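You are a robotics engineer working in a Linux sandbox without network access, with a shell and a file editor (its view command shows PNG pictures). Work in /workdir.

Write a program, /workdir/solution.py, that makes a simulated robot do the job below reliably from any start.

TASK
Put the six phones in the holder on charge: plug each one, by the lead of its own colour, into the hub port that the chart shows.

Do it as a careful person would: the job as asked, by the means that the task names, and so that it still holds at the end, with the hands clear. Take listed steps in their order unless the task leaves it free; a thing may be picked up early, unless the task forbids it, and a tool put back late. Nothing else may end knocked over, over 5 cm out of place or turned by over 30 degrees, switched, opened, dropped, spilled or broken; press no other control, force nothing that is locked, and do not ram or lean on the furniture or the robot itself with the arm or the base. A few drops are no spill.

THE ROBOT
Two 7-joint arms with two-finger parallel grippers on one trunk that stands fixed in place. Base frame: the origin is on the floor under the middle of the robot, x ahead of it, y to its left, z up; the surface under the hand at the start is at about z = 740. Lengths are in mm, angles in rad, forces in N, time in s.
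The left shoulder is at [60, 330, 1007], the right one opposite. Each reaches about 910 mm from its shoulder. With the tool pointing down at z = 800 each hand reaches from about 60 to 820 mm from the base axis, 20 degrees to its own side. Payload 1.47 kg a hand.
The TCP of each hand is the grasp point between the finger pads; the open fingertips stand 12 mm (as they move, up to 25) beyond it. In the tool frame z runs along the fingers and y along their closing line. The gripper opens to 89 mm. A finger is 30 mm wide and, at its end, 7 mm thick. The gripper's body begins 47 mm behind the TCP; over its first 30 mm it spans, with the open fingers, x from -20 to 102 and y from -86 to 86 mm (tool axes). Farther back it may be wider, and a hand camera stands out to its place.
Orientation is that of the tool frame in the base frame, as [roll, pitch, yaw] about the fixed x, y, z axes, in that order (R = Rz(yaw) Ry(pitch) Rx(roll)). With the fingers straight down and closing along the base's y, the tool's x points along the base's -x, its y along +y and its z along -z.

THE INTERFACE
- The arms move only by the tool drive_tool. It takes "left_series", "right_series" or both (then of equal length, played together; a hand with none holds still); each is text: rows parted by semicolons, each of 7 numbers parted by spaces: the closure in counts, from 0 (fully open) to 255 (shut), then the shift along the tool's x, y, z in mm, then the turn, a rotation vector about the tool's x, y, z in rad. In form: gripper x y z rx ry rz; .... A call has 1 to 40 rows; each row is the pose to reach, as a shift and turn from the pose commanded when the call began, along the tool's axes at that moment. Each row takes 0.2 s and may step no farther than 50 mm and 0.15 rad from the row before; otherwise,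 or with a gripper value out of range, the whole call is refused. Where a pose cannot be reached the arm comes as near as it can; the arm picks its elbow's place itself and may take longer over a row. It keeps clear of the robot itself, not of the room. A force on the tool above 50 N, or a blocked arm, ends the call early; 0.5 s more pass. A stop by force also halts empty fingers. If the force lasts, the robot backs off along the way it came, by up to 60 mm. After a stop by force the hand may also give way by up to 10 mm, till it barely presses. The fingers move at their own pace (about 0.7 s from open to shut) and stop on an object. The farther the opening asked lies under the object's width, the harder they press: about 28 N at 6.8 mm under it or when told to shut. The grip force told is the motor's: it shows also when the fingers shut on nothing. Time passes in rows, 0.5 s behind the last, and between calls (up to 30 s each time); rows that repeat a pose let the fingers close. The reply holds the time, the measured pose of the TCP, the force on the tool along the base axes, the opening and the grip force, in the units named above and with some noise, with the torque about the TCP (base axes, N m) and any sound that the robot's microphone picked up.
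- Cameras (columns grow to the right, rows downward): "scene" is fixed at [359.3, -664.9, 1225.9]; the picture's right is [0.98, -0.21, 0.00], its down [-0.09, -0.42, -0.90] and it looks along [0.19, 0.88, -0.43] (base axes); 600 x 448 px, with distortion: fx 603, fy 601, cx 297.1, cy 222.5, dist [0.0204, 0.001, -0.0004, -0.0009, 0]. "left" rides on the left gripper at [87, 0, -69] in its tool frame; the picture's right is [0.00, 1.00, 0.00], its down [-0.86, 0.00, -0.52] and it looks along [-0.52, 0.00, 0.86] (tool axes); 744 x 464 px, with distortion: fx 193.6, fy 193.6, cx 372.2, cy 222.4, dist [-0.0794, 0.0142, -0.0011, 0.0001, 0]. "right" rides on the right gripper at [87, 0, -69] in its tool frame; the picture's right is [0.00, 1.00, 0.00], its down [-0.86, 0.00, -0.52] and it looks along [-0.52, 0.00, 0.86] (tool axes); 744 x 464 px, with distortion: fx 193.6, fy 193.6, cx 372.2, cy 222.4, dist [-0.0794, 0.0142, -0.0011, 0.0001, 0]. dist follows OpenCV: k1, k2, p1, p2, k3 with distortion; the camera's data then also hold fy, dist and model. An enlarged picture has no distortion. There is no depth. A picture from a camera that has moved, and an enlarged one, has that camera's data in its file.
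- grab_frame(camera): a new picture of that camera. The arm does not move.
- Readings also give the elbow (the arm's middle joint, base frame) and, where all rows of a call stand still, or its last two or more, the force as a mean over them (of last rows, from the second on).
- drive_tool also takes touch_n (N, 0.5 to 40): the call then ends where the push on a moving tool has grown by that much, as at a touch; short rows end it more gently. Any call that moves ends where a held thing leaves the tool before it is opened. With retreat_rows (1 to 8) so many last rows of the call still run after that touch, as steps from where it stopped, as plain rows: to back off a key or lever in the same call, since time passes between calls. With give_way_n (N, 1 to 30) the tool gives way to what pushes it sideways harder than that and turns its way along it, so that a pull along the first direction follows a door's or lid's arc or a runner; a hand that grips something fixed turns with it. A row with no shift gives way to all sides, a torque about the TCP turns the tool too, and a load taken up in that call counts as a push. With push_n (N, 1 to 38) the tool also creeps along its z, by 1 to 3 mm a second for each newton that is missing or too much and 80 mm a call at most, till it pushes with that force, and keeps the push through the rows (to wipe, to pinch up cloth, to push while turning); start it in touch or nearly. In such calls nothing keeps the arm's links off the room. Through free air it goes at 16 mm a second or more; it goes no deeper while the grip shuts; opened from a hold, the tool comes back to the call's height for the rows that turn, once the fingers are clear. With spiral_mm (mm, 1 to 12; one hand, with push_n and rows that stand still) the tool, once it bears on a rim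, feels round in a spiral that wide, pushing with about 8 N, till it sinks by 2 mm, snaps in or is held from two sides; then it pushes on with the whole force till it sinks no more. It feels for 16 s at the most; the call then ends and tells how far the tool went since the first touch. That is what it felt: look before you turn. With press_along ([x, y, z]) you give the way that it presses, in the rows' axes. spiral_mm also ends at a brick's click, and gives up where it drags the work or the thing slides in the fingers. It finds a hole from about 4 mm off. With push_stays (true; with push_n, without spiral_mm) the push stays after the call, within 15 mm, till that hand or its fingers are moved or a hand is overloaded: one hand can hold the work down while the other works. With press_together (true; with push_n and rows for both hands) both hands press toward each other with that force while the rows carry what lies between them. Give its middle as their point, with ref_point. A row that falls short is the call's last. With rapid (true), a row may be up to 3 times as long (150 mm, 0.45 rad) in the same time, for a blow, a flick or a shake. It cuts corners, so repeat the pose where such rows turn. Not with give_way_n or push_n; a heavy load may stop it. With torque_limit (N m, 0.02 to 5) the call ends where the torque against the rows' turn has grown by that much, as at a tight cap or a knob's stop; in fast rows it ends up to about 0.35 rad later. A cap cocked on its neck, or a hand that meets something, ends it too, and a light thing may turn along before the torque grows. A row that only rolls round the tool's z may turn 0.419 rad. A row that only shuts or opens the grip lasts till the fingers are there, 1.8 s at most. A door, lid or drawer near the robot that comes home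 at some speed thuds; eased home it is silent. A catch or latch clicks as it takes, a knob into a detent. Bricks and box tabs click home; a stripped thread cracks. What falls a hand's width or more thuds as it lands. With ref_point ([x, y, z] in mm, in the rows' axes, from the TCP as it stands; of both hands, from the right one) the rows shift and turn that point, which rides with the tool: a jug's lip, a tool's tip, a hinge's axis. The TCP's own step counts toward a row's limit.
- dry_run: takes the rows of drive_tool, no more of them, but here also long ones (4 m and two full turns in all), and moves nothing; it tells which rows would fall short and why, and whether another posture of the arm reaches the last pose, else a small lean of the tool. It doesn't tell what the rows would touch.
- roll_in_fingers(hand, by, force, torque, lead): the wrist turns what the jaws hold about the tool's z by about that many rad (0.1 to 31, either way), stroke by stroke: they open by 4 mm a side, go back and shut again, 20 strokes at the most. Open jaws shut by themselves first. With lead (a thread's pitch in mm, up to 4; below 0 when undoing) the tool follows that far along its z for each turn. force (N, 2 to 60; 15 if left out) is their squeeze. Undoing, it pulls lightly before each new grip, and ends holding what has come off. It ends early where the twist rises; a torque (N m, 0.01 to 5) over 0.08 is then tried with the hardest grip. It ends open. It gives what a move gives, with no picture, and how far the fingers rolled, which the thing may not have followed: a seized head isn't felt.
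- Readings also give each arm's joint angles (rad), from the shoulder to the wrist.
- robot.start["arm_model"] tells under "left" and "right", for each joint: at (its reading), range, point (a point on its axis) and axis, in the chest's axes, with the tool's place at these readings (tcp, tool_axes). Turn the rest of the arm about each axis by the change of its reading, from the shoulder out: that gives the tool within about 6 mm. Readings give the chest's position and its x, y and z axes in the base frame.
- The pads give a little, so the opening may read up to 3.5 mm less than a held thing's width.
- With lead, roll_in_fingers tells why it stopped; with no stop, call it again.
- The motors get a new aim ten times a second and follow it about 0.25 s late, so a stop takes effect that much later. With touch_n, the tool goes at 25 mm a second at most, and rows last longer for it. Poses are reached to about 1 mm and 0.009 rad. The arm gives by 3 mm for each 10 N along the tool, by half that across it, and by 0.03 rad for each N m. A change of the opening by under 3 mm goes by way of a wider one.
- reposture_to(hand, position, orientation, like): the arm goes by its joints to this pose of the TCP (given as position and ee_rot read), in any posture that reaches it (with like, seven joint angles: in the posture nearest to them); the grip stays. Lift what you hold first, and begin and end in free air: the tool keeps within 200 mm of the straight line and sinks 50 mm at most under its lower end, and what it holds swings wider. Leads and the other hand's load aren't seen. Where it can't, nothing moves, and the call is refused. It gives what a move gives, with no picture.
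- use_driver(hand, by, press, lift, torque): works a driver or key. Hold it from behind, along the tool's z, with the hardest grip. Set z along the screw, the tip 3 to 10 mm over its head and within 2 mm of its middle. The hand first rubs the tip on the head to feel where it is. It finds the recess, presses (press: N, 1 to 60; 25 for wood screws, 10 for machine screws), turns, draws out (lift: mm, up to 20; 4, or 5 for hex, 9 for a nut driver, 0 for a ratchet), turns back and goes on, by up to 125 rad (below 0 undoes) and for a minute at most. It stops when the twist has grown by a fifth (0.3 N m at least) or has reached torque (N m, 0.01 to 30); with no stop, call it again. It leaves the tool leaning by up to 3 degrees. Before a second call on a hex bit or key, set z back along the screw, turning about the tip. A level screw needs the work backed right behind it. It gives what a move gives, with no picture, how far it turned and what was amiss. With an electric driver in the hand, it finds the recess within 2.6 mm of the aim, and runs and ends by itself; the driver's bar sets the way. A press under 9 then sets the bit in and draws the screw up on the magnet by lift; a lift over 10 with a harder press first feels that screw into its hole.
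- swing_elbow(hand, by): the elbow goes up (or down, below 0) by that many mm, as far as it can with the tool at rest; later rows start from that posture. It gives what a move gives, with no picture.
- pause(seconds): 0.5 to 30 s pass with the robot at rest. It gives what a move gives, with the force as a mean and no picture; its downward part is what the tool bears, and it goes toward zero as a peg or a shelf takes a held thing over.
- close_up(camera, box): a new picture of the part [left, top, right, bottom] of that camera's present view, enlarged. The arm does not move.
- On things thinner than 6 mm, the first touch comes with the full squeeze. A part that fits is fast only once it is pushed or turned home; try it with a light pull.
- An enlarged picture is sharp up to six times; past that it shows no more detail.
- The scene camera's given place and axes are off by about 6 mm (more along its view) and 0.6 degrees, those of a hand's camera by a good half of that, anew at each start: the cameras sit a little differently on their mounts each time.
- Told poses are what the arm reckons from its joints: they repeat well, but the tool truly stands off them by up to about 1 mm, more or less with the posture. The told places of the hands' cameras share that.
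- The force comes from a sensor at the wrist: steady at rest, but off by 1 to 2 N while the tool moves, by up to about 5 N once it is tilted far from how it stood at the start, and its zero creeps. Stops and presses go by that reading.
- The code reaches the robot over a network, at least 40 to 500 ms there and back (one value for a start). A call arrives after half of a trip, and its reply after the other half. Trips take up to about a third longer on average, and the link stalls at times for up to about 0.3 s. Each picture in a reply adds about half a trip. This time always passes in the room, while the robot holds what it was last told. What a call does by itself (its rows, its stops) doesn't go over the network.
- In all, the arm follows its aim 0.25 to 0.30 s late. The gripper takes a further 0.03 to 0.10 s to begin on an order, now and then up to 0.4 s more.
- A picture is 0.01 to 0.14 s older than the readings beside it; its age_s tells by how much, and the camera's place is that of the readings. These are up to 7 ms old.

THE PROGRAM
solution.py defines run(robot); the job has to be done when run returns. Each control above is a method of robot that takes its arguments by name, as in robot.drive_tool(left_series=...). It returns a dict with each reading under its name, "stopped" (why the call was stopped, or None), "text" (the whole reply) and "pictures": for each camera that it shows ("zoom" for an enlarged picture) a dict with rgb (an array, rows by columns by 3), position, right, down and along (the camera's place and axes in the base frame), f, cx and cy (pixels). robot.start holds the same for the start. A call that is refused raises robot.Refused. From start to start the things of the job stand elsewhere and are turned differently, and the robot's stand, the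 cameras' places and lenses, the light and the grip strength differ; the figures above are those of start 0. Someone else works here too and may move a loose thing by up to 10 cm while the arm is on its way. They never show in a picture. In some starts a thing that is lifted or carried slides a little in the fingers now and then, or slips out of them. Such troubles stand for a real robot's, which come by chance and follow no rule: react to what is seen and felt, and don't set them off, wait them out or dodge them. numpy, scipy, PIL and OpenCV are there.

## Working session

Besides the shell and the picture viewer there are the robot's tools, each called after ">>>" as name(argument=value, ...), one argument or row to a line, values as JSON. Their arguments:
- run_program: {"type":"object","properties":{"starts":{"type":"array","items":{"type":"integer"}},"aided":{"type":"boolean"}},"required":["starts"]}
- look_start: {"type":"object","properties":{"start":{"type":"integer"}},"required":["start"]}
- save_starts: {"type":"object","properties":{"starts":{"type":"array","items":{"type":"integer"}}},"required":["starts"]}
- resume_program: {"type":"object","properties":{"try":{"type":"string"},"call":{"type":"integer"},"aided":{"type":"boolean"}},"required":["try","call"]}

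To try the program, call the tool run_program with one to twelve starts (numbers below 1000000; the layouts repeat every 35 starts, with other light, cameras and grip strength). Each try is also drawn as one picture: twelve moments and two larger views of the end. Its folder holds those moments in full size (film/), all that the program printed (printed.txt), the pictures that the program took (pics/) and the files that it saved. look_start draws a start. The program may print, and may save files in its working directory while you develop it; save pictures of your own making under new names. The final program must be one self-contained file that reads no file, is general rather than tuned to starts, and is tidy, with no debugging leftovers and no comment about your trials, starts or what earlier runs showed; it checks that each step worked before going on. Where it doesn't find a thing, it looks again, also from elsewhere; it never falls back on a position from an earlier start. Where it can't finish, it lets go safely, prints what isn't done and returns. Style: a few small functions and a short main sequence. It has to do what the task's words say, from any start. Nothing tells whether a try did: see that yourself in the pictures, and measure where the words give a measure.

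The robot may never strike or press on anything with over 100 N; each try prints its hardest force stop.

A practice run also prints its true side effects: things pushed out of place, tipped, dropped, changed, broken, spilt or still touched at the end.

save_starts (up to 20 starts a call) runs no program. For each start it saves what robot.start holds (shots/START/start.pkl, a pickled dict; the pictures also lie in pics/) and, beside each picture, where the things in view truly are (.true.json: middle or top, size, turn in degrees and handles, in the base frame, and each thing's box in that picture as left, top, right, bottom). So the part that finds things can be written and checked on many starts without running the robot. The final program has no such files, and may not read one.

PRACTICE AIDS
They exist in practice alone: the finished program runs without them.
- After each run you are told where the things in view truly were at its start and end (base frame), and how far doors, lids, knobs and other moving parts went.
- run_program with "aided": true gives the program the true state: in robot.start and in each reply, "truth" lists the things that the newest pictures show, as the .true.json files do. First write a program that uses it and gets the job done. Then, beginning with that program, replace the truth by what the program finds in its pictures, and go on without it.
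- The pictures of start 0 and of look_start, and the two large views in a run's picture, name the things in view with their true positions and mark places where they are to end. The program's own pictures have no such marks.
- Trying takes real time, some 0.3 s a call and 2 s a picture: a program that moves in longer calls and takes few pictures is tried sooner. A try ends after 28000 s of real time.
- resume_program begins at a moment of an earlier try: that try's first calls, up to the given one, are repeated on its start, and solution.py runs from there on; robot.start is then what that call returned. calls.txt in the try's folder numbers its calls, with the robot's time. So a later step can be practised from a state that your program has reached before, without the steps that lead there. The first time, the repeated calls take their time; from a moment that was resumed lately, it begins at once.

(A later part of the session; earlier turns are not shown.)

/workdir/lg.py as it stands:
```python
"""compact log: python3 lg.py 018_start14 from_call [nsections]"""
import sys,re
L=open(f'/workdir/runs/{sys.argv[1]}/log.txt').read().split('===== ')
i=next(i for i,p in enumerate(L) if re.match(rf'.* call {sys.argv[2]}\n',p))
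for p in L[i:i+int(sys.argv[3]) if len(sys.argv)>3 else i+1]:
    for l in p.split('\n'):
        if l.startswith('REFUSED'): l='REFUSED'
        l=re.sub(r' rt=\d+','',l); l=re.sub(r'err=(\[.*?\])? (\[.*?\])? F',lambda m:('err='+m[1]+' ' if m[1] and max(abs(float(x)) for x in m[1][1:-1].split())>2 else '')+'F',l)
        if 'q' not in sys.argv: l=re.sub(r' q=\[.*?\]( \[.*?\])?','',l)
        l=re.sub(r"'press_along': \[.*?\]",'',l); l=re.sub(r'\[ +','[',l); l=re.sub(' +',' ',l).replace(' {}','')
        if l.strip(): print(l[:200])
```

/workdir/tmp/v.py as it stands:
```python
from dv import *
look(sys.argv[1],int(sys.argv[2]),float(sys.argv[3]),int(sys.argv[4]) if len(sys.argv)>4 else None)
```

>>> run_program(
  starts=[105,106,107,108,110,111,112,113,114,115,116,117],
)

```text
start 105: the program ran to its end; ended at 1543 s after 926 calls; force stops 0; side effects: none; picture: runs/036_start105/film.png
truly, at the start (base frame, mm): red charging lead middle [612.0, 402.0, 743.0]; red wide plug middle [728.0, 428.0, 744.0], turned -86.0 degrees; red small plug middle [730.0, 392.0, 744.0], turned -86.0 degrees; blue charging lead middle [477.0, 390.0, 742.0]; blue wide plug middle [597.0, 386.0, 744.0], turned -101.0 degrees; blue small plug middle [594.0, 350.0, 745.0], turned -101.0 degrees; green charging lead middle [501.0, 265.0, 742.0]; green wide plug middle [615.0, 302.0, 744.0], turned -81.0 degrees; green small plug middle [621.0, 266.0, 744.0], turned -81.0 degrees; yellow charging lead middle [564.0, -5.0, 742.0]; yellow wide plug middle [643.0, 88.0, 744.0], turned -68.0 degrees; yellow small plug middle [656.0, 54.0, 744.0], turned -68.0 degrees; white charging lead middle [507.0, -99.0, 742.0]; white wide plug middle [627.0, -98.0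, 744.0], turned -98.0 degrees; white small plug middle [625.0, -134.0, 745.0], turned -98.0 degrees; purple charging lead middle [579.0, -159.0, 742.0]
truly, at the end (base frame, mm): red charging lead middle [673.0, 215.0, 896.0]; red wide plug middle [544.0, 181.0, 788.0], turned 89.0 degrees; red small plug middle [705.0, 315.0, 888.0], turned 90.0 degrees; blue charging lead middle [610.0, 208.0, 855.0]; blue wide plug middle [544.0, 215.0, 788.0], turned -91.0 degrees; blue small plug middle [705.0, 241.0, 869.0], turned -80.0 degrees; green charging lead middle [663.0, 85.0, 876.0]; green wide plug middle [544.0, 113.0, 788.0], turned 90.0 degrees; green small plug middle [705.0, 167.0, 888.0], turned 92.0 degrees; yellow charging lead middle [642.0, 125.0, 857.0]; yellow wide plug middle [543.0, 147.0, 788.0], turned 90.0 degrees; yellow small plug middle [705.0, 93.0, 888.0], turned 90.0 degrees; white charging lead middle [642.0, 6.0, 839.0]; white wide plug middle [544.0, 45.0, 788.0], turned 91.0 degrees; white small plug middle [705.0, 19.0, 869.0], turned 109.0 degrees; purple charging lead middle [640.0, 2.0, 845.0]

start 106: the program ran to its end; ended at 1110 s after 723 calls; force stops 0; side effects: none; picture: runs/036_start106/film.png
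truly, at the start (base frame, mm): red charging lead middle [527.0, 315.0, 743.0]; red wide plug middle [632.0, 368.0, 744.0], turned -76.0 degrees; red small plug middle [647.0, 334.0, 744.0], turned -73.0 degrees; blue charging lead middle [474.0, 293.0, 744.0]; blue wide plug middle [598.0, 276.0, 745.0], turned -104.0 degrees; blue small plug middle [583.0, 246.0, 745.0], turned -99.0 degrees; green charging lead middle [426.0, 204.0, 742.0]; green wide plug middle [546.0, 204.0, 744.0], turned -99.0 degrees; green small plug middle [540.0, 168.0, 744.0], turned -99.0 degrees; yellow charging lead middle [526.0, -114.0, 742.0]; yellow wide plug middle [632.0, -56.0, 744.0], turned -82.0 degrees; yellow small plug middle [637.0, -92.0, 744.0], turned -82.0 degrees; white charging lead middle [526.0, -236.0, 742.0]; white wide plug middle [641.0, -203.0, 744.0], turned -82.0 degrees; white small plug middle [649.0, -238.0, 745.0], turned -82.0 degrees; purple charging lead middle [644.0, -218.0, 744.0]
truly, at the end (base frame, mm): red charging lead middle [638.0, 107.0, 925.0]; red wide plug middle [543.0, 81.0, 788.0], turned 89.0 degrees; red small plug middle [705.0, 215.0, 888.0], turned 90.0 degrees; blue charging lead middle [657.0, 77.0, 892.0]; blue wide plug middle [544.0, 116.0, 788.0], turned 89.0 degrees; blue small plug middle [705.0, 141.0, 869.0], turned 88.0 degrees; green charging lead middle [668.0, -6.0, 857.0]; green wide plug middle [544.0, 13.0, 788.0], turned 89.0 degrees; green small plug middle [705.0, 67.0, 888.0], turned 89.0 degrees; yellow charging lead middle [635.0, 9.0, 864.0]; yellow wide plug middle [544.0, 47.0, 788.0], turned 91.0 degrees; yellow small plug middle [705.0, -7.0, 888.0], turned 90.0 degrees; white charging lead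 middle [669.0, -43.0, 854.0]; white wide plug middle [544.0, -55.0, 788.0], turned 90.0 degrees; white small plug middle [705.0, -81.0, 869.0], turned 63.0 degrees; purple charging lead middle [639.0, -104.0, 847.0]

start 107: the program ran to its end; ended at 1196 s after 689 calls; force stops 0; side effects: none; picture: runs/036_start107/film.png
truly, at the start (base frame, mm): red charging lead middle [448.0, 375.0, 742.0]; red wide plug middle [562.0, 415.0, 744.0], turned -79.0 degrees; red small plug middle [568.0, 379.0, 744.0], turned -79.0 degrees; blue charging lead middle [401.0, 295.0, 742.0]; blue wide plug middle [517.0, 327.0, 744.0], turned -83.0 degrees; blue small plug middle [524.0, 292.0, 745.0], turned -83.0 degrees; green charging lead middle [460.0, 222.0, 742.0]; green wide plug middle [576.0, 223.0, 744.0], turned -88.0 degrees; green small plug middle [577.0, 187.0, 744.0], turned -88.0 degrees; yellow charging lead middle [486.0, -12.0, 757.0]; yellow wide plug middle [589.0, -33.0, 744.0], turned -95.0 degrees; yellow small plug middle [586.0, -69.0, 744.0], turned -95.0 degrees; white charging lead middle [414.0, -114.0, 743.0]; white wide plug middle [532.0, -140.0, 744.0], turned -111.0 degrees; white small plug middle [521.0, -173.0, 746.0], turned -112.0 degrees; purple charging lead middle [565.0, -181.0, 742.0]
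truly, at the end (base frame, mm): red charging lead middle [590.0, 157.0, 924.0]; red wide plug middle [494.0, 131.0, 788.0], turned 89.0 degrees; red small plug middle [654.0, 265.0, 888.0], turned 89.0 degrees; blue charging lead middle [581.0, 121.0, 905.0]; blue wide plug middle [494.0, 165.0, 788.0], turned 90.0 degrees; blue small plug middle [655.0, 191.0, 869.0], turned 91.0 degrees; green charging lead middle [591.0, 24.0, 888.0]; green wide plug middle [494.0, 64.0, 788.0], turned 90.0 degrees; green small plug middle [654.0, 117.0, 888.0], turned 90.0 degrees; yellow charging lead middle [625.0, 57.0, 878.0]; yellow wide plug middle [494.0, 97.0, 788.0], turned -90.0 degrees; yellow small plug middle [655.0, 43.0, 888.0], turned 87.0 degrees; white charging lead middle [617.0, 1.0, 907.0]; white wide plug middle [494.0, -5.0, 788.0], turned 90.0 degrees; white small plug middle [655.0, -31.0, 869.0], turned 99.0 degrees; purple charging lead middle [588.0, -49.0, 856.0]

start 108: the program ran to its end; ended at 955 s after 644 calls; force stops 0; side effects: none; picture: runs/036_start108/film.png
truly, at the start (base frame, mm): red charging lead middle [395.0, 296.0, 741.0]; red wide plug middle [503.0, 350.0, 744.0], turned -72.0 degrees; red small plug middle [513.0, 315.0, 744.0], turned -72.0 degrees; blue charging lead middle [515.0, 269.0, 742.0]; blue wide plug middle [637.0, 283.0, 744.0], turned -103.0 degrees; blue small plug middle [632.0, 247.0, 745.0], turned -103.0 degrees; green charging lead middle [438.0, 157.0, 742.0]; green wide plug middle [546.0, 210.0, 744.0], turned -73.0 degrees; green small plug middle [557.0, 175.0, 744.0], turned -73.0 degrees; yellow charging lead middle [560.0, -117.0, 742.0]; yellow wide plug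 middle [629.0, -26.0, 744.0], turned -92.0 degrees; yellow small plug middle [628.0, -62.0, 744.0], turned -92.0 degrees; white charging lead middle [481.0, -218.0, 742.0]; white wide plug middle [597.0, -189.0, 744.0], turned -85.0 degrees; white small plug middle [604.0, -225.0, 745.0], turned -85.0 degrees; purple charging lead middle [609.0, -246.0, 742.0]
truly, at the end (base frame, mm): red charging lead middle [637.0, 109.0, 927.0]; red wide plug middle [544.0, 81.0, 789.0], turned 89.0 degrees; red small plug middle [705.0, 215.0, 888.0], turned 91.0 degrees; blue charging lead middle [651.0, 74.0, 895.0]; blue wide plug middle [544.0, 115.0, 788.0], turned 91.0 degrees; blue small plug middle [705.0, 141.0, 869.0], turned 90.0 degrees; green charging lead middle [661.0, -16.0, 876.0]; green wide plug middle [544.0, 14.0, 788.0], turned 90.0 degrees; green small plug middle [705.0, 67.0, 888.0], turned 89.0 degrees; yellow charging lead middle [631.0, 36.0, 828.0]; yellow wide plug middle [542.0, 47.0, 788.0], turned 90.0 degrees; yellow small plug middle [705.0, -6.0, 888.0], turned 91.0 degrees; white charging lead middle [640.0, -30.0, 872.0]; white wide plug middle [544.0, -55.0, 788.0], turned -89.0 degrees; white small plug middle [705.0, -81.0, 869.0], turned -36.0 degrees; purple charging lead middle [663.0, -52.0, 894.0]

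start 110: the program ran to its end; ended at 1189 s after 711 calls; force stops 0; side effects: none; picture: runs/036_start110/film.png
truly, at the start (base frame, mm): red charging lead middle [602.0, 336.0, 742.0]; red wide plug middle [722.0, 329.0, 744.0], turned -102.0 degrees; red small plug middle [714.0, 294.0, 744.0], turned -102.0 degrees; blue charging lead middle [513.0, 290.0, 742.0]; blue wide plug middle [633.0, 289.0, 744.0], turned -99.0 degrees; blue small plug middle [631.0, 253.0, 745.0], turned -99.0 degrees; green charging lead middle [444.0, 207.0, 742.0]; green wide plug middle [564.0, 217.0, 744.0], turned -94.0 degrees; green small plug middle [561.0, 181.0, 744.0], turned -94.0 degrees; yellow charging lead middle [517.0, -113.0, 742.0]; yellow wide plug middle [638.0, -108.0, 744.0], turned -102.0 degrees; yellow small plug middle [630.0, -143.0, 744.0], turned -102.0 degrees; white charging lead middle [470.0, -251.0, 742.0]; white wide plug middle [575.0, -193.0, 744.0], turned -70.0 degrees; white small plug middle [591.0, -225.0, 745.0], turned -70.0 degrees; purple charging lead middle [600.0, -211.0, 744.0]
truly, at the end (base frame, mm): red charging lead middle [658.0, 105.0, 904.0]; red wide plug middle [544.0, 81.0, 788.0], turned 89.0 degrees; red small plug middle [705.0, 215.0, 888.0], turned 90.0 degrees; blue charging lead middle [642.0, 66.0, 892.0]; blue wide plug middle [544.0, 115.0, 788.0], turned 89.0 degrees; blue small plug middle [705.0, 141.0, 869.0], turned 91.0 degrees; green charging lead middle [669.0, -4.0, 868.0]; green wide plug middle [544.0, 13.0, 788.0], turned 89.0 degrees; green small plug middle [705.0, 67.0, 888.0], turned 89.0 degrees; yellow charging lead middle [644.0, 13.0, 858.0]; yellow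 wide plug middle [544.0, 47.0, 788.0], turned 90.0 degrees; yellow small plug middle [705.0, -7.0, 888.0], turned 91.0 degrees; white charging lead middle [649.0, -88.0, 845.0]; white wide plug middle [544.0, -55.0, 788.0], turned 90.0 degrees; white small plug middle [705.0, -81.0, 869.0], turned 85.0 degrees; purple charging lead middle [645.0, -78.0, 840.0]

start 111: the program ran to its end; ended at 809 s after 533 calls; force stops 0; side effects: none; picture: runs/036_start111/film.png
truly, at the start (base frame, mm): red charging lead middle [595.0, 380.0, 741.0]; red wide plug middle [709.0, 343.0, 744.0], turned -116.0 degrees; red small plug middle [693.0, 311.0, 744.0], turned -116.0 degrees; blue charging lead middle [419.0, 241.0, 742.0]; blue wide plug middle [535.0, 280.0, 744.0], turned -80.0 degrees; blue small plug middle [540.0, 247.0, 745.0], turned -79.0 degrees; green charging lead middle [451.0, 190.0, 743.0]; green wide plug middle [570.0, 197.0, 744.0], turned -95.0 degrees; green small plug middle [568.0, 168.0, 744.0], turned -98.0 degrees; yellow charging lead middle [481.0, -145.0, 742.0]; yellow wide plug middle [588.0, -96.0, 744.0], turned -69.0 degrees; yellow small plug middle [601.0, -129.0, 744.0], turned -69.0 degrees; white charging lead middle [387.0, -257.0, 740.0]; white wide plug middle [483.0, -185.0, 744.0], turned -62.0 degrees; white small plug middle [503.0, -214.0, 745.0], turned -62.0 degrees; purple charging lead middle [537.0, -293.0, 742.0]
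truly, at the end (base frame, mm): red charging lead middle [651.0, 103.0, 914.0]; red wide plug middle [544.0, 81.0, 788.0], turned 89.0 degrees; red small plug middle [704.0, 215.0, 888.0], turned 91.0 degrees; blue charging lead middle [637.0, 68.0, 899.0]; blue wide plug middle [544.0, 115.0, 788.0], turned 90.0 degrees; blue small plug middle [705.0, 141.0, 868.0], turned 91.0 degrees; green charging lead middle [668.0, -4.0, 869.0]; green wide plug middle [544.0, 13.0, 788.0], turned 90.0 degrees; green small plug middle [704.0, 67.0, 888.0], turned 90.0 degrees; yellow charging lead middle [638.0, -3.0, 865.0]; yellow wide plug middle [544.0, 47.0, 788.0], turned 90.0 degrees; yellow small plug middle [705.0, -7.0, 888.0], turned 91.0 degrees; white charging lead middle [638.0, -39.0, 918.0]; white wide plug middle [544.0, -55.0, 788.0], turned 90.0 degrees; white small plug middle [705.0, -81.0, 869.0], turned 99.0 degrees; purple charging lead middle [621.0, -104.0, 868.0]

start 112: the program ran to its end; ended at 802 s after 524 calls; force stops 0; side effects: none; picture: runs/036_start112/film.png
truly, at the start (base frame, mm): red charging lead middle [534.0, 409.0, 741.0]; red wide plug middle [645.0, 362.0, 744.0], turned -122.0 degrees; red small plug middle [625.0, 332.0, 744.0], turned -122.0 degrees; blue charging lead middle [493.0, 296.0, 742.0]; blue wide plug middle [612.0, 276.0, 744.0], turned -108.0 degrees; blue small plug middle [604.0, 240.0, 745.0], turned -108.0 degrees; green charging lead middle [516.0, 171.0, 742.0]; green wide plug middle [614.0, 152.0, 744.0], turned -78.0 degrees; green small plug middle [621.0, 116.0, 744.0], turned -78.0 degrees; yellow charging lead middle [578.0, -79.0, 743.0]; yellow wide plug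 middle [637.0, 23.0, 744.0], turned -72.0 degrees; yellow small plug middle [648.0, -11.0, 744.0], turned -72.0 degrees; white charging lead middle [416.0, -196.0, 742.0]; white wide plug middle [533.0, -169.0, 744.0], turned -86.0 degrees; white small plug middle [540.0, -205.0, 745.0], turned -86.0 degrees; purple charging lead middle [522.0, -290.0, 742.0]
truly, at the end (base frame, mm): red charging lead middle [657.0, 103.0, 907.0]; red wide plug middle [544.0, 81.0, 788.0], turned 90.0 degrees; red small plug middle [705.0, 215.0, 888.0], turned 91.0 degrees; blue charging lead middle [648.0, 68.0, 889.0]; blue wide plug middle [544.0, 115.0, 788.0], turned 89.0 degrees; blue small plug middle [705.0, 141.0, 869.0], turned 90.0 degrees; green charging lead middle [649.0, -23.0, 837.0]; green wide plug middle [544.0, 13.0, 788.0], turned 89.0 degrees; green small plug middle [705.0, 67.0, 888.0], turned 89.0 degrees; yellow charging lead middle [651.0, 38.0, 850.0]; yellow wide plug middle [544.0, 47.0, 788.0], turned 90.0 degrees; yellow small plug middle [705.0, -7.0, 888.0], turned 89.0 degrees; white charging lead middle [642.0, -79.0, 841.0]; white wide plug middle [544.0, -55.0, 788.0], turned 90.0 degrees; white small plug middle [705.0, -81.0, 868.0], turned 89.0 degrees; purple charging lead middle [637.0, -100.0, 856.0]

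start 113: the program ran to its end; ended at 933 s after 632 calls; force stops 0; side effects: none; picture: runs/036_start113/film.png
truly, at the start (base frame, mm): red charging lead middle [595.0, 265.0, 746.0]; red wide plug middle [687.0, 341.0, 744.0], turned -55.0 degrees; red small plug middle [707.0, 311.0, 744.0], turned -55.0 degrees; blue charging lead middle [499.0, 292.0, 742.0]; blue wide plug middle [617.0, 267.0, 744.0], turned -111.0 degrees; blue small plug middle [607.0, 232.0, 745.0], turned -111.0 degrees; green charging lead middle [557.0, 183.0, 742.0]; green wide plug middle [624.0, 126.0, 744.0], turned -87.0 degrees; green small plug middle [625.0, 90.0, 744.0], turned -87.0 degrees; yellow charging lead middle [541.0, -55.0, 756.0]; yellow wide plug middle [646.0, -22.0, 744.0], turned -83.0 degrees; yellow small plug middle [650.0, -57.0, 744.0], turned -83.0 degrees; white charging lead middle [520.0, -119.0, 742.0]; white wide plug middle [637.0, -142.0, 744.0], turned -109.0 degrees; white small plug middle [629.0, -177.0, 745.0], turned -109.0 degrees; purple charging lead middle [524.0, -286.0, 742.0]
truly, at the end (base frame, mm): red charging lead middle [642.0, 104.0, 921.0]; red wide plug middle [544.0, 81.0, 788.0], turned 90.0 degrees; red small plug middle [707.0, 215.0, 888.0], turned 87.0 degrees; blue charging lead middle [662.0, 174.0, 874.0]; blue wide plug middle [544.0, 115.0, 788.0], turned -91.0 degrees; blue small plug middle [705.0, 141.0, 869.0], turned -113.0 degrees; green charging lead middle [638.0, 93.0, 850.0]; green wide plug middle [544.0, 13.0, 788.0], turned -91.0 degrees; green small plug middle [705.0, 67.0, 888.0], turned 91.0 degrees; yellow charging lead middle [676.0, 49.0, 869.0]; yellow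 wide plug middle [544.0, 47.0, 788.0], turned -89.0 degrees; yellow small plug middle [705.0, -7.0, 888.0], turned 90.0 degrees; white charging lead middle [649.0, -78.0, 844.0]; white wide plug middle [544.0, -55.0, 788.0], turned 90.0 degrees; white small plug middle [705.0, -81.0, 869.0], turned 92.0 degrees; purple charging lead middle [637.0, -99.0, 857.0]

start 114: the program ran to its end; ended at 832 s after 554 calls; force stops 0; side effects: none; picture: runs/036_start114/film.png
truly, at the start (base frame, mm): red charging lead middle [435.0, 443.0, 741.0]; red wide plug middle [550.0, 410.0, 745.0], turned -115.0 degrees; red small plug middle [535.0, 377.0, 744.0], turned -115.0 degrees; blue charging lead middle [433.0, 316.0, 742.0]; blue wide plug middle [553.0, 320.0, 744.0], turned -97.0 degrees; blue small plug middle [552.0, 284.0, 745.0], turned -97.0 degrees; green charging lead middle [424.0, 250.0, 742.0]; green wide plug middle [544.0, 246.0, 744.0], turned -101.0 degrees; green small plug middle [537.0, 211.0, 744.0], turned -101.0 degrees; yellow charging lead middle [330.0, -69.0, 740.0]; yellow wide plug middle [449.0, -58.0, 744.0], turned -93.0 degrees; yellow small plug middle [447.0, -94.0, 744.0], turned -93.0 degrees; white charging lead middle [460.0, -118.0, 742.0]; white wide plug middle [575.0, -76.0, 744.0], turned -94.0 degrees; white small plug middle [576.0, -112.0, 745.0], turned -94.0 degrees; purple charging lead middle [499.0, -211.0, 742.0]
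truly, at the end (base frame, mm): red charging lead middle [591.0, 155.0, 922.0]; red wide plug middle [493.0, 131.0, 788.0], turned 90.0 degrees; red small plug middle [655.0, 265.0, 888.0], turned 90.0 degrees; blue charging lead middle [583.0, 120.0, 904.0]; blue wide plug middle [494.0, 165.0, 788.0], turned 90.0 degrees; blue small plug middle [655.0, 191.0, 869.0], turned 90.0 degrees; green charging lead middle [611.0, 40.0, 883.0]; green wide plug middle [494.0, 63.0, 788.0], turned 91.0 degrees; green small plug middle [655.0, 117.0, 888.0], turned 89.0 degrees; yellow charging lead middle [597.0, 59.0, 856.0]; yellow wide plug middle [494.0, 97.0, 788.0], turned 91.0 degrees; yellow small plug middle [654.0, 43.0, 888.0], turned 91.0 degrees; white charging lead middle [580.0, -40.0, 868.0]; white wide plug middle [494.0, -5.0, 788.0], turned 90.0 degrees; white small plug middle [655.0, -31.0, 869.0], turned 94.0 degrees; purple charging lead middle [571.0, -56.0, 867.0]

start 115: the program ran to its end; ended at 969 s after 506 calls; force stops 0; side effects: none; picture: runs/036_start115/film.png
truly, at the start (base frame, mm): red charging lead middle [428.0, 383.0, 741.0]; red wide plug middle [543.0, 348.0, 744.0], turned -116.0 degrees; red small plug middle [527.0, 315.0, 744.0], turned -116.0 degrees; blue charging lead middle [499.0, 249.0, 742.0]; blue wide plug middle [612.0, 289.0, 744.0], turned -79.0 degrees; blue small plug middle [622.0, 255.0, 745.0], turned -79.0 degrees; green charging lead middle [421.0, 185.0, 742.0]; green wide plug middle [539.0, 210.0, 744.0], turned -86.0 degrees; green small plug middle [541.0, 174.0, 744.0], turned -86.0 degrees; yellow charging lead middle [549.0, -120.0, 744.0]; yellow wide plug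 middle [643.0, -43.0, 744.0], turned -79.0 degrees; yellow small plug middle [650.0, -78.0, 744.0], turned -79.0 degrees; white charging lead middle [435.0, -152.0, 742.0]; white wide plug middle [553.0, -131.0, 744.0], turned -89.0 degrees; white small plug middle [557.0, -167.0, 745.0], turned -89.0 degrees; purple charging lead middle [469.0, -244.0, 742.0]
truly, at the end (base frame, mm): red charging lead middle [641.0, 106.0, 922.0]; red wide plug middle [544.0, 81.0, 788.0], turned 89.0 degrees; red small plug middle [705.0, 215.0, 888.0], turned 90.0 degrees; blue charging lead middle [634.0, 69.0, 903.0]; blue wide plug middle [544.0, 115.0, 788.0], turned 89.0 degrees; blue small plug middle [705.0, 141.0, 869.0], turned 91.0 degrees; green charging lead middle [660.0, -13.0, 882.0]; green wide plug middle [544.0, 13.0, 788.0], turned 89.0 degrees; green small plug middle [705.0, 67.0, 888.0], turned 90.0 degrees; yellow charging lead middle [644.0, 22.0, 848.0]; yellow wide plug middle [544.0, 47.0, 788.0], turned 91.0 degrees; yellow small plug middle [705.0, -7.0, 888.0], turned 90.0 degrees; white charging lead middle [649.0, -85.0, 841.0]; white wide plug middle [544.0, -55.0, 788.0], turned 91.0 degrees; white small plug middle [705.0, -81.0, 869.0], turned 90.0 degrees; purple charging lead middle [639.0, -98.0, 855.0]

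start 116: the program ran to its end; ended at 1687 s after 1087 calls; force stops 0; side effects: none; picture: runs/036_start116/film.png
truly, at the start (base frame, mm): red charging lead middle [572.0, 303.0, 743.0]; red wide plug middle [689.0, 324.0, 744.0], turned -90.0 degrees; red small plug middle [689.0, 288.0, 744.0], turned -90.0 degrees; blue charging lead middle [463.0, 292.0, 742.0]; blue wide plug middle [583.0, 289.0, 744.0], turned -100.0 degrees; blue small plug middle [580.0, 253.0, 745.0], turned -100.0 degrees; green charging lead middle [430.0, 166.0, 742.0]; green wide plug middle [544.0, 204.0, 744.0], turned -80.0 degrees; green small plug middle [550.0, 168.0, 744.0], turned -80.0 degrees; yellow charging lead middle [474.0, -132.0, 743.0]; yellow wide plug middle [593.0, -108.0, 744.0], turned -88.0 degrees; yellow small plug middle [592.0, -144.0, 744.0], turned -90.0 degrees; white charging lead middle [472.0, -186.0, 743.0]; white wide plug middle [589.0, -181.0, 744.0], turned -95.0 degrees; white small plug middle [593.0, -217.0, 745.0], turned -98.0 degrees; purple charging lead middle [458.0, -265.0, 742.0]
truly, at the end (base frame, mm): red charging lead middle [618.0, 164.0, 855.0]; red wide plug middle [544.0, 81.0, 788.0], turned -91.0 degrees; red small plug middle [705.0, 215.0, 888.0], turned -88.0 degrees; blue charging lead middle [603.0, 144.0, 806.0]; blue wide plug middle [481.0, 98.0, 750.0], turned 155.0 degrees; blue small plug middle [705.0, 141.0, 869.0], turned -81.0 degrees; green charging lead middle [642.0, -17.0, 906.0]; green wide plug middle [544.0, 13.0, 788.0], turned 89.0 degrees; green small plug middle [705.0, 67.0, 888.0], turned 89.0 degrees; yellow charging lead middle [647.0, 10.0, 859.0];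 yellow wide plug middle [544.0, 47.0, 788.0], turned 90.0 degrees; yellow small plug middle [705.0, -7.0, 888.0], turned 91.0 degrees; white charging lead middle [671.0, -80.0, 836.0]; white wide plug middle [544.0, -55.0, 788.0], turned 90.0 degrees; white small plug middle [705.0, -81.0, 869.0], turned 130.0 degrees; purple charging lead middle [639.0, -98.0, 856.0]
Not done: the blue lead's plug for the hub; it lies out of sight or out of reach.

start 117: the program ran to its end; ended at 1044 s after 672 calls; force stops 0; side effects: none; picture: runs/036_start117/film.png
truly, at the start (base frame, mm): red charging lead middle [429.0, 383.0, 742.0]; red wide plug middle [546.0, 411.0, 744.0], turned -85.0 degrees; red small plug middle [548.0, 375.0, 744.0], turned -85.0 degrees; blue charging lead middle [387.0, 282.0, 742.0]; blue wide plug middle [503.0, 315.0, 744.0], turned -83.0 degrees; blue small plug middle [510.0, 279.0, 745.0], turned -83.0 degrees; green charging lead middle [460.0, 259.0, 745.0]; green wide plug middle [580.0, 255.0, 744.0], turned -105.0 degrees; green small plug middle [570.0, 220.0, 744.0], turned -105.0 degrees; yellow charging lead middle [520.0, 55.0, 773.0]; yellow wide plug middle [604.0, -6.0, 744.0], turned -121.0 degrees; yellow small plug middle [585.0, -37.0, 744.0], turned -121.0 degrees; white charging lead middle [460.0, -115.0, 742.0]; white wide plug middle [578.0, -135.0, 744.0], turned -109.0 degrees; white small plug middle [570.0, -171.0, 745.0], turned -109.0 degrees; purple charging lead middle [338.0, -252.0, 741.0]
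truly, at the end (base frame, mm): red charging lead middle [590.0, 157.0, 924.0]; red wide plug middle [494.0, 131.0, 788.0], turned 90.0 degrees; red small plug middle [654.0, 265.0, 888.0], turned 90.0 degrees; blue charging lead middle [582.0, 121.0, 906.0]; blue wide plug middle [494.0, 165.0, 788.0], turned 90.0 degrees; blue small plug middle [655.0, 191.0, 869.0], turned 93.0 degrees; green charging lead middle [601.0, 130.0, 859.0]; green wide plug middle [494.0, 63.0, 788.0], turned 89.0 degrees; green small plug middle [654.0, 117.0, 888.0], turned 90.0 degrees; yellow charging lead middle [610.0, 32.0, 844.0]; yellow wide plug middle [494.0, 97.0, 788.0], turned 91.0 degrees; yellow small plug middle [655.0, 43.0, 888.0], turned 89.0 degrees; white charging lead middle [600.0, -32.0, 841.0]; white wide plug middle [494.0, -5.0, 788.0], turned 91.0 degrees; white small plug middle [655.0, -31.0, 869.0], turned 92.0 degrees; purple charging lead middle [586.0, -50.0, 857.0]
```

```bash
cd /workdir; export PYTHONPATH=$PYTHONPATH:/workdir:/workdir/tmp; grep -l -E "leant|ERROR|AGAIN" runs/036_start*/log.txt; grep -c "HEARD.*pop" runs/036_start*/log.txt | grep -v ':0'; python3 sm.py 036 116 -v | cut -c1-220 | sed -n '1p;10,70p' | uniq -f2
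```

```text
runs/036_start105/log.txt
runs/036_start105/log.txt:1
runs/036_start106/log.txt:1
runs/036_start116/log.txt:1
## 116: snaps 12 refusals 3 END cpu 330 real 3096 ('blue', 'hub')
    green plug_in@171 held 0.83 moved [-1.3 -0.2 -0.9] sock [-0.4 -0.6 0. ] 1.0 poke 3.5 rim 0.9 phone 7.5 snap
    white fetch@190 srch5 wide [ 622.4 -220.7 745. ] yaw=-46 dip=3 roll=9 s=0.70 t=8.7 | something lies close beside it
    white fetch@214 srch5 round [ 598.2 -238.5 744.5] yaw=-75 dip=-2 roll=-0 s=0.61 t=10.8 | something lies close beside it
    white fetch@236 srch5 cable [551.8 -90.2 742. ] yaw=105 dip=-0 roll=0 s=0.79 t=0.8 w=2.5
    white let_go@257 
    white fetch@275 srch7 wide [435.3 -46.1 744.2] yaw=-92 dip=1 roll=0 s=0.72 t=1.8 w=16.1
    white MIRROR@302 hang2/1 near 0.4 [-0.03 0.56 0.12] 0.73 w=9.6
    white let_go@322 
    white hand_over@340 hang2/1 near 0.25 [-0.29 0.19 -0.24] 0.86 w=16.1 | NOROUTEx2; NOTRAVEL
    white plug_in@358 held 0.58 moved [0. 0. 0.] sock [-0.2 1.4 0. ] 0.94 poke 0.5 rim 0.9 hub 9.3 snap
    white plug_in@374 held 0.18 moved [ 0.6 -0.8 0.2] sock [0. 0.2 0. ] 1.0 poke -3.2 rim 1.1 phone 14.2 snap
    blue fetch@394 srch1 round [590.8 251. 745.3] yaw=-11 dip=-1 roll=0 s=0.80 t=4.9 | something lies close beside it
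    blue fetch@410 srch1 wide [596.1 286.4 745.1] yaw=-11 dip=1 roll=0 s=0.85 t=0.7 w=16.1
    blue let_go@428 
    blue fetch@448 srch1 round [518.8 248.5 749.6] yaw=44 dip=-5 roll=-0 s=0.77 t=-1.6 w=9.9
    blue hand_over@466 hang1/1 near 0.25 [ 0.21 -0.31 -0.1 ] 0.77 w=16.1
    blue plug_in@485 held 0.84 moved [-0.3 -1.4 -0.2] sock [0.2 0. 0. ] 0.97 poke 1.7 rim 0.3 hub 9.0 snap
    blue plug_in@501 held 0.83 moved [-0.3 -0.2 -0.2] sock [-1.4 0.4 0. ] 0.94 poke 3.4 rim 2.3 phone 14.8 snap | pop
    all inspect@522 
    blue fetch@545 srch2 wide [453. 91.5 745.9] yaw=-139 dip=-1 roll=2 s=0.45 t=-0.4 w=17.1
    blue let_go@565 | thud
    blue fetch@568 srch2 | NOTRAVELx9; it lies out of sight or out of reach
    blue fetch@580 srch7 | NOTRAVELx18; it lies out of sight or out of reach
    blue fetch@599 srch7 | NOTRAVELx27; it lies out of sight or out of reach
    blue fetch@659 srch7 | NOTRAVELx18; it lies out of sight or out of reach
    blue fetch@679 srch7 | NOTRAVELx9; it lies out of sight or out of reach
    blue fetch@699 srch7 | NOTRAVELx18; it lies out of sight or out of reach
    purple fetch@719 srch1 flat [ 587.2 -289.4 744. ] yaw=-3 dip=1 roll=0 s=0.82 t=0.6 w=13.3
    purple hand_over@733 hang2/1 near 0.25 [0.13 0.03 0. ] 0.58 w=16.1
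    purple plug_in@754 held 0.83 moved [-0.5 -0.2 -0.3] sock [0. 1.6 0. ] 0.94 poke 2.2 rim 1.2 hub 9.1 snap
    purple plug_in@771 held 0.81 moved [-0.3 -0.8 -0.2] sock [0.2 0.6 0. ] 0.99 poke -0.9 rim 0.5 phone 7.9 snap
    red fetch@792 srch1 wide [702.1 326.6 745.1] yaw=10 dip=1 roll=0 s=0.87 t=0.6 w=16.1 | NOTRAVELx9
    red let_go@808 | NOTRAVEL
    red fetch@829 srch1 flat [499.3 264.7 744.1] yaw=55 dip=1 roll=0 s=0.84 t=1.0 w=13.3
    red hand_over@847 hang1/1 near 0.25 [-0.11 -0.33 0.03] 0.84 w=16.1
    red plug_in@866 held 0.83 moved [ 0.1 -1.4 0. ] sock [0.4 0. 0. ] 0.94 poke 1.4 rim 1.1 hub 9.3 snap
    red plug_in@883 held 0.82 moved [-0.7 -0.8 -0.4] sock [-1.8 0.6 0. ] 1.0 poke 3.0 rim 0.4 phone 7.9 snap
    blue fetch@903 srch7 | NOTRAVELx18; it lies out of sight or out of reach
    blue fetch@924 srch7 | NOTRAVELx36; it lies out of sight or out of reach
    blue fetch@964 srch7 | NOTRAVELx18; it lies out of sight or out of reach
    blue fetch@984 srch7 | NOTRAVELx27; it lies out of sight or out of reach
    blue fetch@1004 srch7 | NOTRAVELx36; it lies out of sight or out of reach
    all inspect@1064 
```

View /workdir/runs/036_start116/film.png

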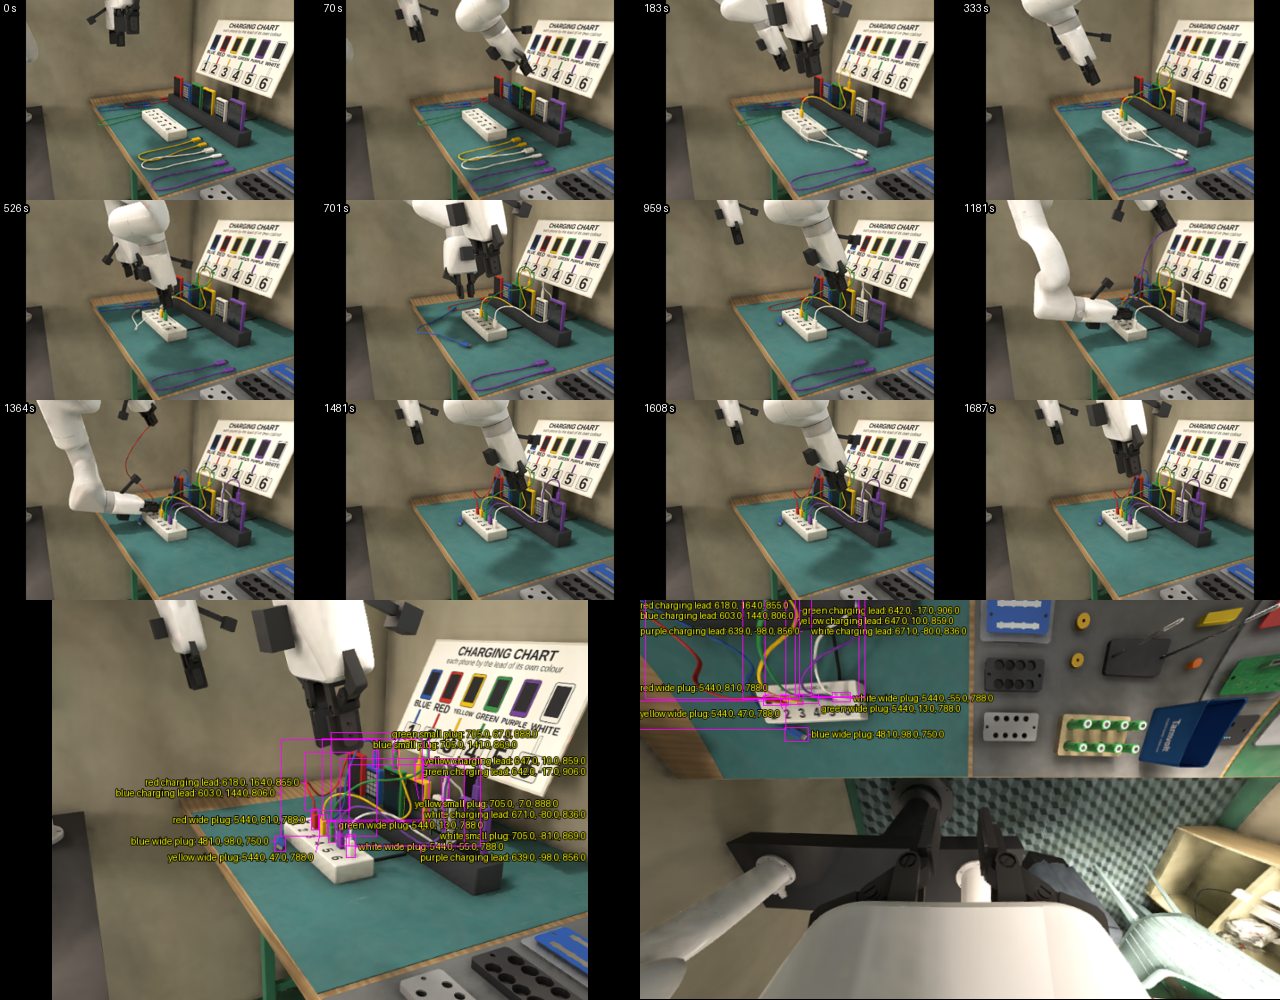

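```bash
cd /workdir; export PYTHONPATH=$PYTHONPATH:/workdir:/workdir/tmp; python3 lg.py 036_start116 501 1 | cut -c1-215 | tail -16; python3 lg.py 036_start116 545 2 | cut -c1-215 | grep -v "repo\|NOTRAVEL" | tail -22;  ls runs/036_start116 | grep -E "blue|scene" | sed -n '15,45p' | tr '\n' ' '
```

```text
 move l t=795.7 p=[682.4 152.8 902.9] F=[-0.6 -0.1 -0.2] w=9.9 
 move l t=798.0 p=[681.7 153.3 891.6] err=[-0.2 0. 6.6] F=[-0.5 -0.1 1.1] w=9.9 {'touch_n': 3} stopped in row 9 (left hand): the force on the tool changed by as much as was asked; the commanded pose n
poke 3.4 stopped in row 9 (left hand): 
 move l t=799.0 p=[684.9 141.2 896.8] F=[-0.3 0.2 -0.3] w=9.9 
 move l t=800.4 p=[684.4 141. 889.3] F=[-0.8 -0.5 0.7] w=9.9 {'touch_n': 3} 
rim 2.3 
 move l t=808.9 p=[682.2 140.2 876.8] F=[-1.6 0.1 1.1] w=9.9 {'push_n': 18, , 'spiral_mm': 2.5} stopped in row 3 (left hand): it sank and bears again, or is held from two sides; the commanded pose is 
SEAT the blue lead's plug for the phone 14.8 snap [[-2.0, -0.9, -7.6]] it sank and bears again, or is held from two sides; the comm
SNAPPED
 move l t=810.4 p=[682.2 140.2 876.8] F=[-0.7 0.1 0. ] w=16.1 
 move l t=811.8 p=[642.9 141. 880.1] F=[0. 0.4 0. ] w=16.1 
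 move l t=813.2 p=[617.2 140.2 915.2] F=[-0.2 0. -0.3] w=16.1 
withdraw left 1 0
HEARD pop
 move l t=815.7 p=[493.5 140.8 955. ] F=[-0.6 0.3 -0.3] w=16.1 heard: pop
inspect the blue lead's plug for the phone 0.0 0.98
blue fetch 0 839.4 call 545
 move r t=841.0 p=[457.5 -42. 985.7] F=[-0.3 0. -0.1] w=29.4 
search -70 220 ['blue wide [455.4 96.5 748.2] yaw=-142 dip=1 roll=-87 s=0.52']
search -70 20 ['blue wide [455.4 96.5 748.2] yaw=-142 dip=1 roll=-87 s=0.52', 'blue wide [455.1 95.8 745.5] yaw=-138 dip=-0 roll=4 s=0.86']
grip right wide Grip(way=1, lean=0.21, roll=0)
 move r t=864.3 p=[473.2 111.5 812.9] F=[-0.2 0.2 0. ] w=29.4 
close blue wide [453. 91.5 745.9] yaw=-139 dip=-1 roll=2 s=0.45 moved [-2.1 -4.3 0.3] 
 move r t=865.7 p=[470.4 106.8 783.3] F=[-0.3 0.3 0.1] w=22.3 
 move r t=867.8 p=[470.5 106.4 767.1] err=[-0. -0.3 3.6] F=[-0.4 -0.1 0.8] w=22.3 {'touch_n': 3} stopped in row 7 (right hand): the force on the tool changed by as much as was asked; the commanded pos
touch -0.4
 move r t=868.6 p=[470.5 106.5 767.2] F=[-0.2 -0.1 0.6] w=22.3 
 move r t=869.8 p=[470.6 107.6 768.3] F=[0.1 0.9 1.5] w=17.1 
width 17.1
 move r t=871.8 p=[470.3 107.1 916.5] F=[-0.4 0. -0.6] w=17.1 
blue let_go 0 871.8 call 565
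HEARD thud
 move r t=873.0 p=[470.8 107.3 917.7] F=[-0.2 0.2 -0.1] w=22.9 heard: thud
 move r t=874.7 p=[480.8 116.2 975.8] F=[-0.3 0.1 0.1] w=22.9 
075_hang_blue.pkl 076_hang_blue.pkl 077_near_blue.pkl 078_held_blue.pkl 079_socket_blue.pkl 080_seated_blue.pkl 081_held_blue.pkl 082_socket_blue.pkl 083_seated_blue.pkl 084_inspect_blue.pkl 085_scene.pkl 088_inspect_blue.pkl 089_inspect_blue.pkl 090_inspect_blue.pkl 091_inspect_blue.pkl 096_search_blue.pkl 097_search_blue.pkl 098_close_blue.pkl 099_scene.pkl 100_search_blue.pkl 101_search_blue.pkl 102_scene.pkl 103_search_blue.pkl 104_search_blue.pkl 105_search_blue.pkl 106_search_blue.pkl 107_search_blue.pkl 108_search_blue.pkl 109_search_blue.pkl 110_scene.pkl 111_search_blue.pkl 
```

```bash
cd /workdir; export PYTHONPATH=$PYTHONPATH:/workdir:/workdir/tmp; grep -n -E "leant|ERROR|AGAIN" runs/036_start105/log.txt | cut -c1-300 | head; python3 sm.py 036 105 106 107 110 | cut -c1-200
```

```text
459:AGAIN 9.6
## 105: snaps 13 refusals 1 END cpu 97 real 3000
    yellow hand_over@62 hang1/1 near 0.25 [-0.16 0.01 -0.31] 0.66 w=15.9 | NOTRAVEL
    green let_go@138 
    white fetch@219 srch1 round [ 637.4 -134.3 745.7] yaw=-8 dip=-2 roll=1 s=0.77 t=4.9 | something lies close beside it
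    white let_go@254 
    white fetch@269 srch1 round [ 492.4 -178.4 745.3] yaw=-65 dip=-3 roll=0 s=0.64 t=3.3 | something lies close beside it
    white MIRROR@298 hang1/1 near 0.25 [ 0. -0.02 0.02] 0.73 w=9.6
    white let_go@313 
    white hand_over@323 hang2/2 near 0.25 [ 0.01 0.34 -0.09] 0.68 w=15.9
    white plug_in@370 held 0.54 moved [4.1 0.3 2.2] held 0.65 moved [2.3 0.3 1.3] sock [-1.8 -0.8 0. ] 0.54 sock [1.6 0. 0. ] 0.47 sock [6.4 4. 0. ] 0.4 poke -0.9 poke 9.6 rim 0.0 phone 12.9 | AGAIN; 
    white plug_in@409 held 0.63 moved [0. 0. 0.] sock [ 6.2 -4. 0. ] 0.48 poke 9.1 | HIDDEN; the face round its socket is not to be felt
    white let_go@417 
    white plug_in@437 held 0.66 moved [1.1 0.8 0.8] sock [1.4 0.8 0. ] 0.59 sock [-0.2 0.2 0. ] 0.6 poke -0.4 rim 2.2 phone 15.0 snap | HIDDENx2
    blue fetch@464 srch1 round [605.2 349. 743.4] yaw=-11 dip=-0 roll=-1 s=0.79 t=4.3 | something lies close beside it
    blue let_go@494 
    purple plug_in@629 | thud; a plug slipped in the fingers
    purple unplug@634 w=15.9 | pop
    purple MIRROR@647 hang3/2 near 0.25 [-0.08 0.1 -0.1 ] 0.77 w=12.9
    purple let_go@678 | NOTRAVEL; SHORT; DROP; thud
    purple hand_over@683 hang1/1 near 0.25 [-0.38 0.25 0.25] 0.74 w=15.9 | NOTRAVEL
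    red fetch@760 srch1 wide [699.3 432. 741.3] yaw=19 dip=1 roll=0 s=0.88 t=1.5 w=15.9 | NOTRAVELx9
    red let_go@776 
    red fetch@791 srch1 cable [564.8 336.7 742. ] yaw=60 dip=-0 roll=0 s=0.80 t=-0.8 w=2.7 | NOTRAVELx5
    red let_go@806 
    red hand_over@838 hang4/2 near 0.25 [-0.03 0.3 0.09] 0.8 w=15.9
## 106: snaps 13 refusals 3 END cpu 81 real 2184
    survey:NOROUTE
    green plug_in@175 | a plug slipped in the fingers
    green unplug@181 w=15.8 | pop
    green MIRROR@192 hang1/1 near 0.25 [-0.01 0.38 0.06] 0.56 w=13.0
    green let_go@211 
    white fetch@308 srch1 round [ 662.2 -237.5 745.1] yaw=8 dip=-2 roll=0 s=0.76 t=4.1 | something lies close beside it
    white let_go@335 
    white fetch@353 srch1 round [ 562.1 -233.7 743.8] yaw=-55 dip=-2 roll=0 s=0.77 t=2.9 | something lies close beside it
    white MIRROR@385 hang2/1 near 0.25 [ 0. -0.21 0.01] 0.81 w=9.7
    white let_go@403 
    white hand_over@418 hang2/1 near 0.25 [-0.35 0.29 -0.36] 0.76 w=15.8 | NOROUTEx2; NOTRAVEL
    red hand_over@642 hang1/1 near 0.25 [ 0. 0.02 -0.01] 0.55 w=15.5 | NOTRAVEL
## 107: snaps 12 refusals 4 END cpu 94 real 2297
    yellow hand_over@62 hang3/2 near 0.25 [-0.16 0.27 -0.25] 0.77 w=15.6
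    yellow plug_in@110 held 0.76 moved [2. 0.8 1.3] sock [0. 0.2 0. ] 1.0 poke 1.8 rim 0.4 phone 8.2 snap | NOTRAVEL; OUTWARD
    green hand_over@149 hang4/2 near 0.25 [0. 0.05 0.09] 0.78 w=16.1
    white fetch@214 srch1 round [ 534.4 -176.9 744.8] yaw=-22 dip=1 roll=-0 s=0.77 t=4.7 | something lies close beside it
    white let_go@250 
    white fetch@265 srch1 round [ 479.2 -199.1 744.7] yaw=-72 dip=-3 roll=1 s=0.75 t=5.3 | something lies close beside it
    white fetch@279 srch2 round [397.3 142.1 746.4] yaw=125 dip=-2 roll=0 s=0.37 | it does not lie where it seemed to
    white fetch@291 srch7 round [ 478.3 -198.9 744.9] yaw=-74 dip=-2 roll=-0 s=0.74 t=5.3 w=9.1
    white let_go@319 | thud; a plug slipped in the fingers
    white fetch@322 srch7 cable [ 477.4 -196.7 742. ] yaw=60 dip=-0 roll=0 s=0.80 t=1.3 w=2.9
    white let_go@353 
## 110: snaps 12 refusals 3 END cpu 101 real 2357
    white hand_over@210 hang4/2 near 0.25 [-0. 0.07 -0. ] 0.8 w=16.0
    purple fetch@352 srch1 cable [ 697.9 -201.8 742. ] yaw=30 dip=-0 roll=0 s=0.73 cable [ 624.5 -176.8 742. ] yaw=120 dip=-0 roll=0 s=0.76 cable [ 649.8 -188.6 742. ] yaw=60 dip=-0 roll=0 s=0.77 | NO
    purple fetch@377 srch5 cable [ 628.5 -149.4 742. ] yaw=90 dip=-0 roll=0 s=0.80 t=1.1 w=2.6 | NOTRAVELx15
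    purple let_go@398 
    purple fetch@416 srch1 | NOTRAVELx44; it lies out of sight or out of reach
    purple fetch@423 srch1 wide [454.3 26.5 741.6] yaw=-139 dip=6 roll=-5 s=0.52 t=6.8 | NOTRAVELx12; way=-1; something lies close beside it
    purple fetch@438 srch7 cable [458.8 141.1 742. ] yaw=165 dip=-0 roll=0 s=0.55 cable [470.7 183.3 742. ] yaw=105 dip=-0 roll=0 s=0.67 cable [477.6 178.5 742. ] yaw=90 dip=-0 roll=0 s=0.80 t=1.2 w=2
    purple let_go@475 | NOTRAVEL
    purple let_go@509 
    purple hand_over@537 hang2/2 near 0.4 [0.05 0.43 0.16] 0.74 w=16.0
    purple plug_in@562 held 0.67 moved [-0.4 0.4 -0.1] sock [-0.8 1.2 0. ] 0.7 sock [0.6 0. 0. ] 0.65 poke 1.1 rim 0.3 hub 9.2 snap | HIDDENx2
    red fetch@611 srch1 flat [727.1 290.9 744.5] yaw=-12 dip=1 roll=0 s=0.82 t=0.5 w=13.1 | NOTRAVEL
    red hand_over@627 hang2/1 near 0.25 [-0.08 0.01 -0. ] 0.66 w=16.0 | NOTRAVELx2
```

```bash
cd /workdir; export PYTHONPATH=$PYTHONPATH:/workdir:/workdir/tmp; python3 tmp/v.py "036_start116/08[0-5]_* 036_start116/09[6-9]_* 036_start116/10[01]_*" 4 0.5; python3 lg.py 036_start116 501 1 | cut -c1-150 | head -12; python3 lg.py 036_start116 466 2 | cut -c1-150 | grep -v repo | head -40
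```

```text
blue plug_in 0 778.5 call 501
 repo r t=781.0 p=[408.2 -84.9 974.3] F=[-0.2 0.7 0.1] w=22.3 
 repo r t=783.1 p=[399.4 -281.6 1034.7] F=[-0.2 0. 0. ] w=22.3 
 repo l t=785.8 p=[589.7 186.5 1063.4] F=[-0.1 -0.3 -0.1] w=9.9 
 repo l t=787.0 p=[581.9 141.1 1041.7] F=[-0.1 0. -0.2] w=9.9 
 repo l t=792.0 p=[652.5 140.8 952.7] F=[-0.8 0.1 -0.5] w=9.9 
 move l t=793.2 p=[683.5 140.4 953.2] F=[-0.9 0.3 -0.2] w=9.9 
held 0.83 moved [-0.3 -0.2 -0.2] 
 move l t=794.5 p=[682.7 141.5 916.6] F=[-0.6 -0.1 0.1] w=9.9 
socket [-1.4 0.4 0. ] 0.94 
 move l t=795.7 p=[682.4 152.8 902.9] F=[-0.6 -0.1 -0.2] w=9.9 
 move l t=798.0 p=[681.7 153.3 891.6] err=[-0.2 0. 6.6] F=[-0.5 -0.1 1.1] w=9.9 {'touch_n': 3} stopped in row 9 (left hand): the force on the tool cha
blue hand_over 0 728.6 call 466
 move r t=729.6 p=[399.9 -281.4 1034.8] F=[-0.2 0. 0. ] w=49.9 
 move l t=741.4 p=[502.6 231.8 1260.3] F=[-0.5 0.1 -0.8] w=9.9 
 move l t=744.6 p=[535.2 206.7 1259.8] F=[-0.2 0.3 -0.4] w=9.9 
hang 751.5 0.00054
 move r t=753.2 p=[378.3 156.5 903.8] F=[-0.4 -0.1 0.2] w=49.9 
pair (array([-6.1, -5.6, -8. ]), array([0.2 , -0.26, -0.11]), 0.79, '')
near 0.25 [0.21 -0.31 -0.1 ] 0.77 
 move r t=756.5 p=[486.9 185.9 845.6] F=[-0.1 0.1 -0.3] w=49.9 
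 move r t=757.9 p=[486.8 185.9 845.6] F=[-0.2 0. -0.1] w=16.1 
width 16.1
blue plug_in 0 757.9 call 485
 move r t=761.7 p=[534.5 113.8 893.3] F=[-0.2 0.3 -0.4] w=16.1 
held 0.84 moved [-0.3 -1.4 -0.2] 
 move r t=763.5 p=[533.3 115. 829.6] F=[0. 0.4 0.1] w=16.1 
socket [0.2 0. 0. ] 0.97 
 move r t=764.6 p=[520. 115.5 816.3] F=[0. 0.4 -0.2] w=16.1 
 move r t=766.8 p=[519.9 115.5 806.4] err=[-0.3 0.4 8.3] F=[-0.3 0.2 0.4] w=16.1 {'touch_n': 3} stopped in row 8 (right hand): the force on the tool c
poke 1.7 stopped in row 8 (right hand):
 move r t=767.8 p=[535.2 114.8 811.6] F=[0. 0.5 -0.3] w=16.1 
 move r t=769.3 p=[534.9 114.9 806.1] F=[0. 0.6 -0.5] w=16.1 {'touch_n': 3} stopped in row 4 (right hand): the force on the tool changed by as much as
rim 0.3 stopped in row 4 (right hand):
 move r t=772.6 p=[534.4 114.7 797.4] F=[0.2 0.6 0.5] w=16.1 {'push_n': 18, , 'spiral_mm': 2.5} stopped in row 3 (right hand): it sank and bears again
SEAT the blue lead's plug for the hub 9.0 snap [[-0.1, -0.4, -6.7]] it sank and bears again, or is held from two sides; the com
SNAPPED
 move r t=773.9 p=[534.4 114.7 797.4] F=[-0.1 0.2 0. ] w=22.3 
 move r t=775.3 p=[495.1 115. 801.1] F=[0. 0.2 -0.1] w=22.3 
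 move r t=776.7 p=[469.2 114.7 835.8] F=[-0.1 0.5 -0.2] w=22.3 
withdraw right 1 0
 move r t=778.5 p=[409.6 115.1 915.7] F=[-0.1 0.3 -0.3] w=22.3 
```

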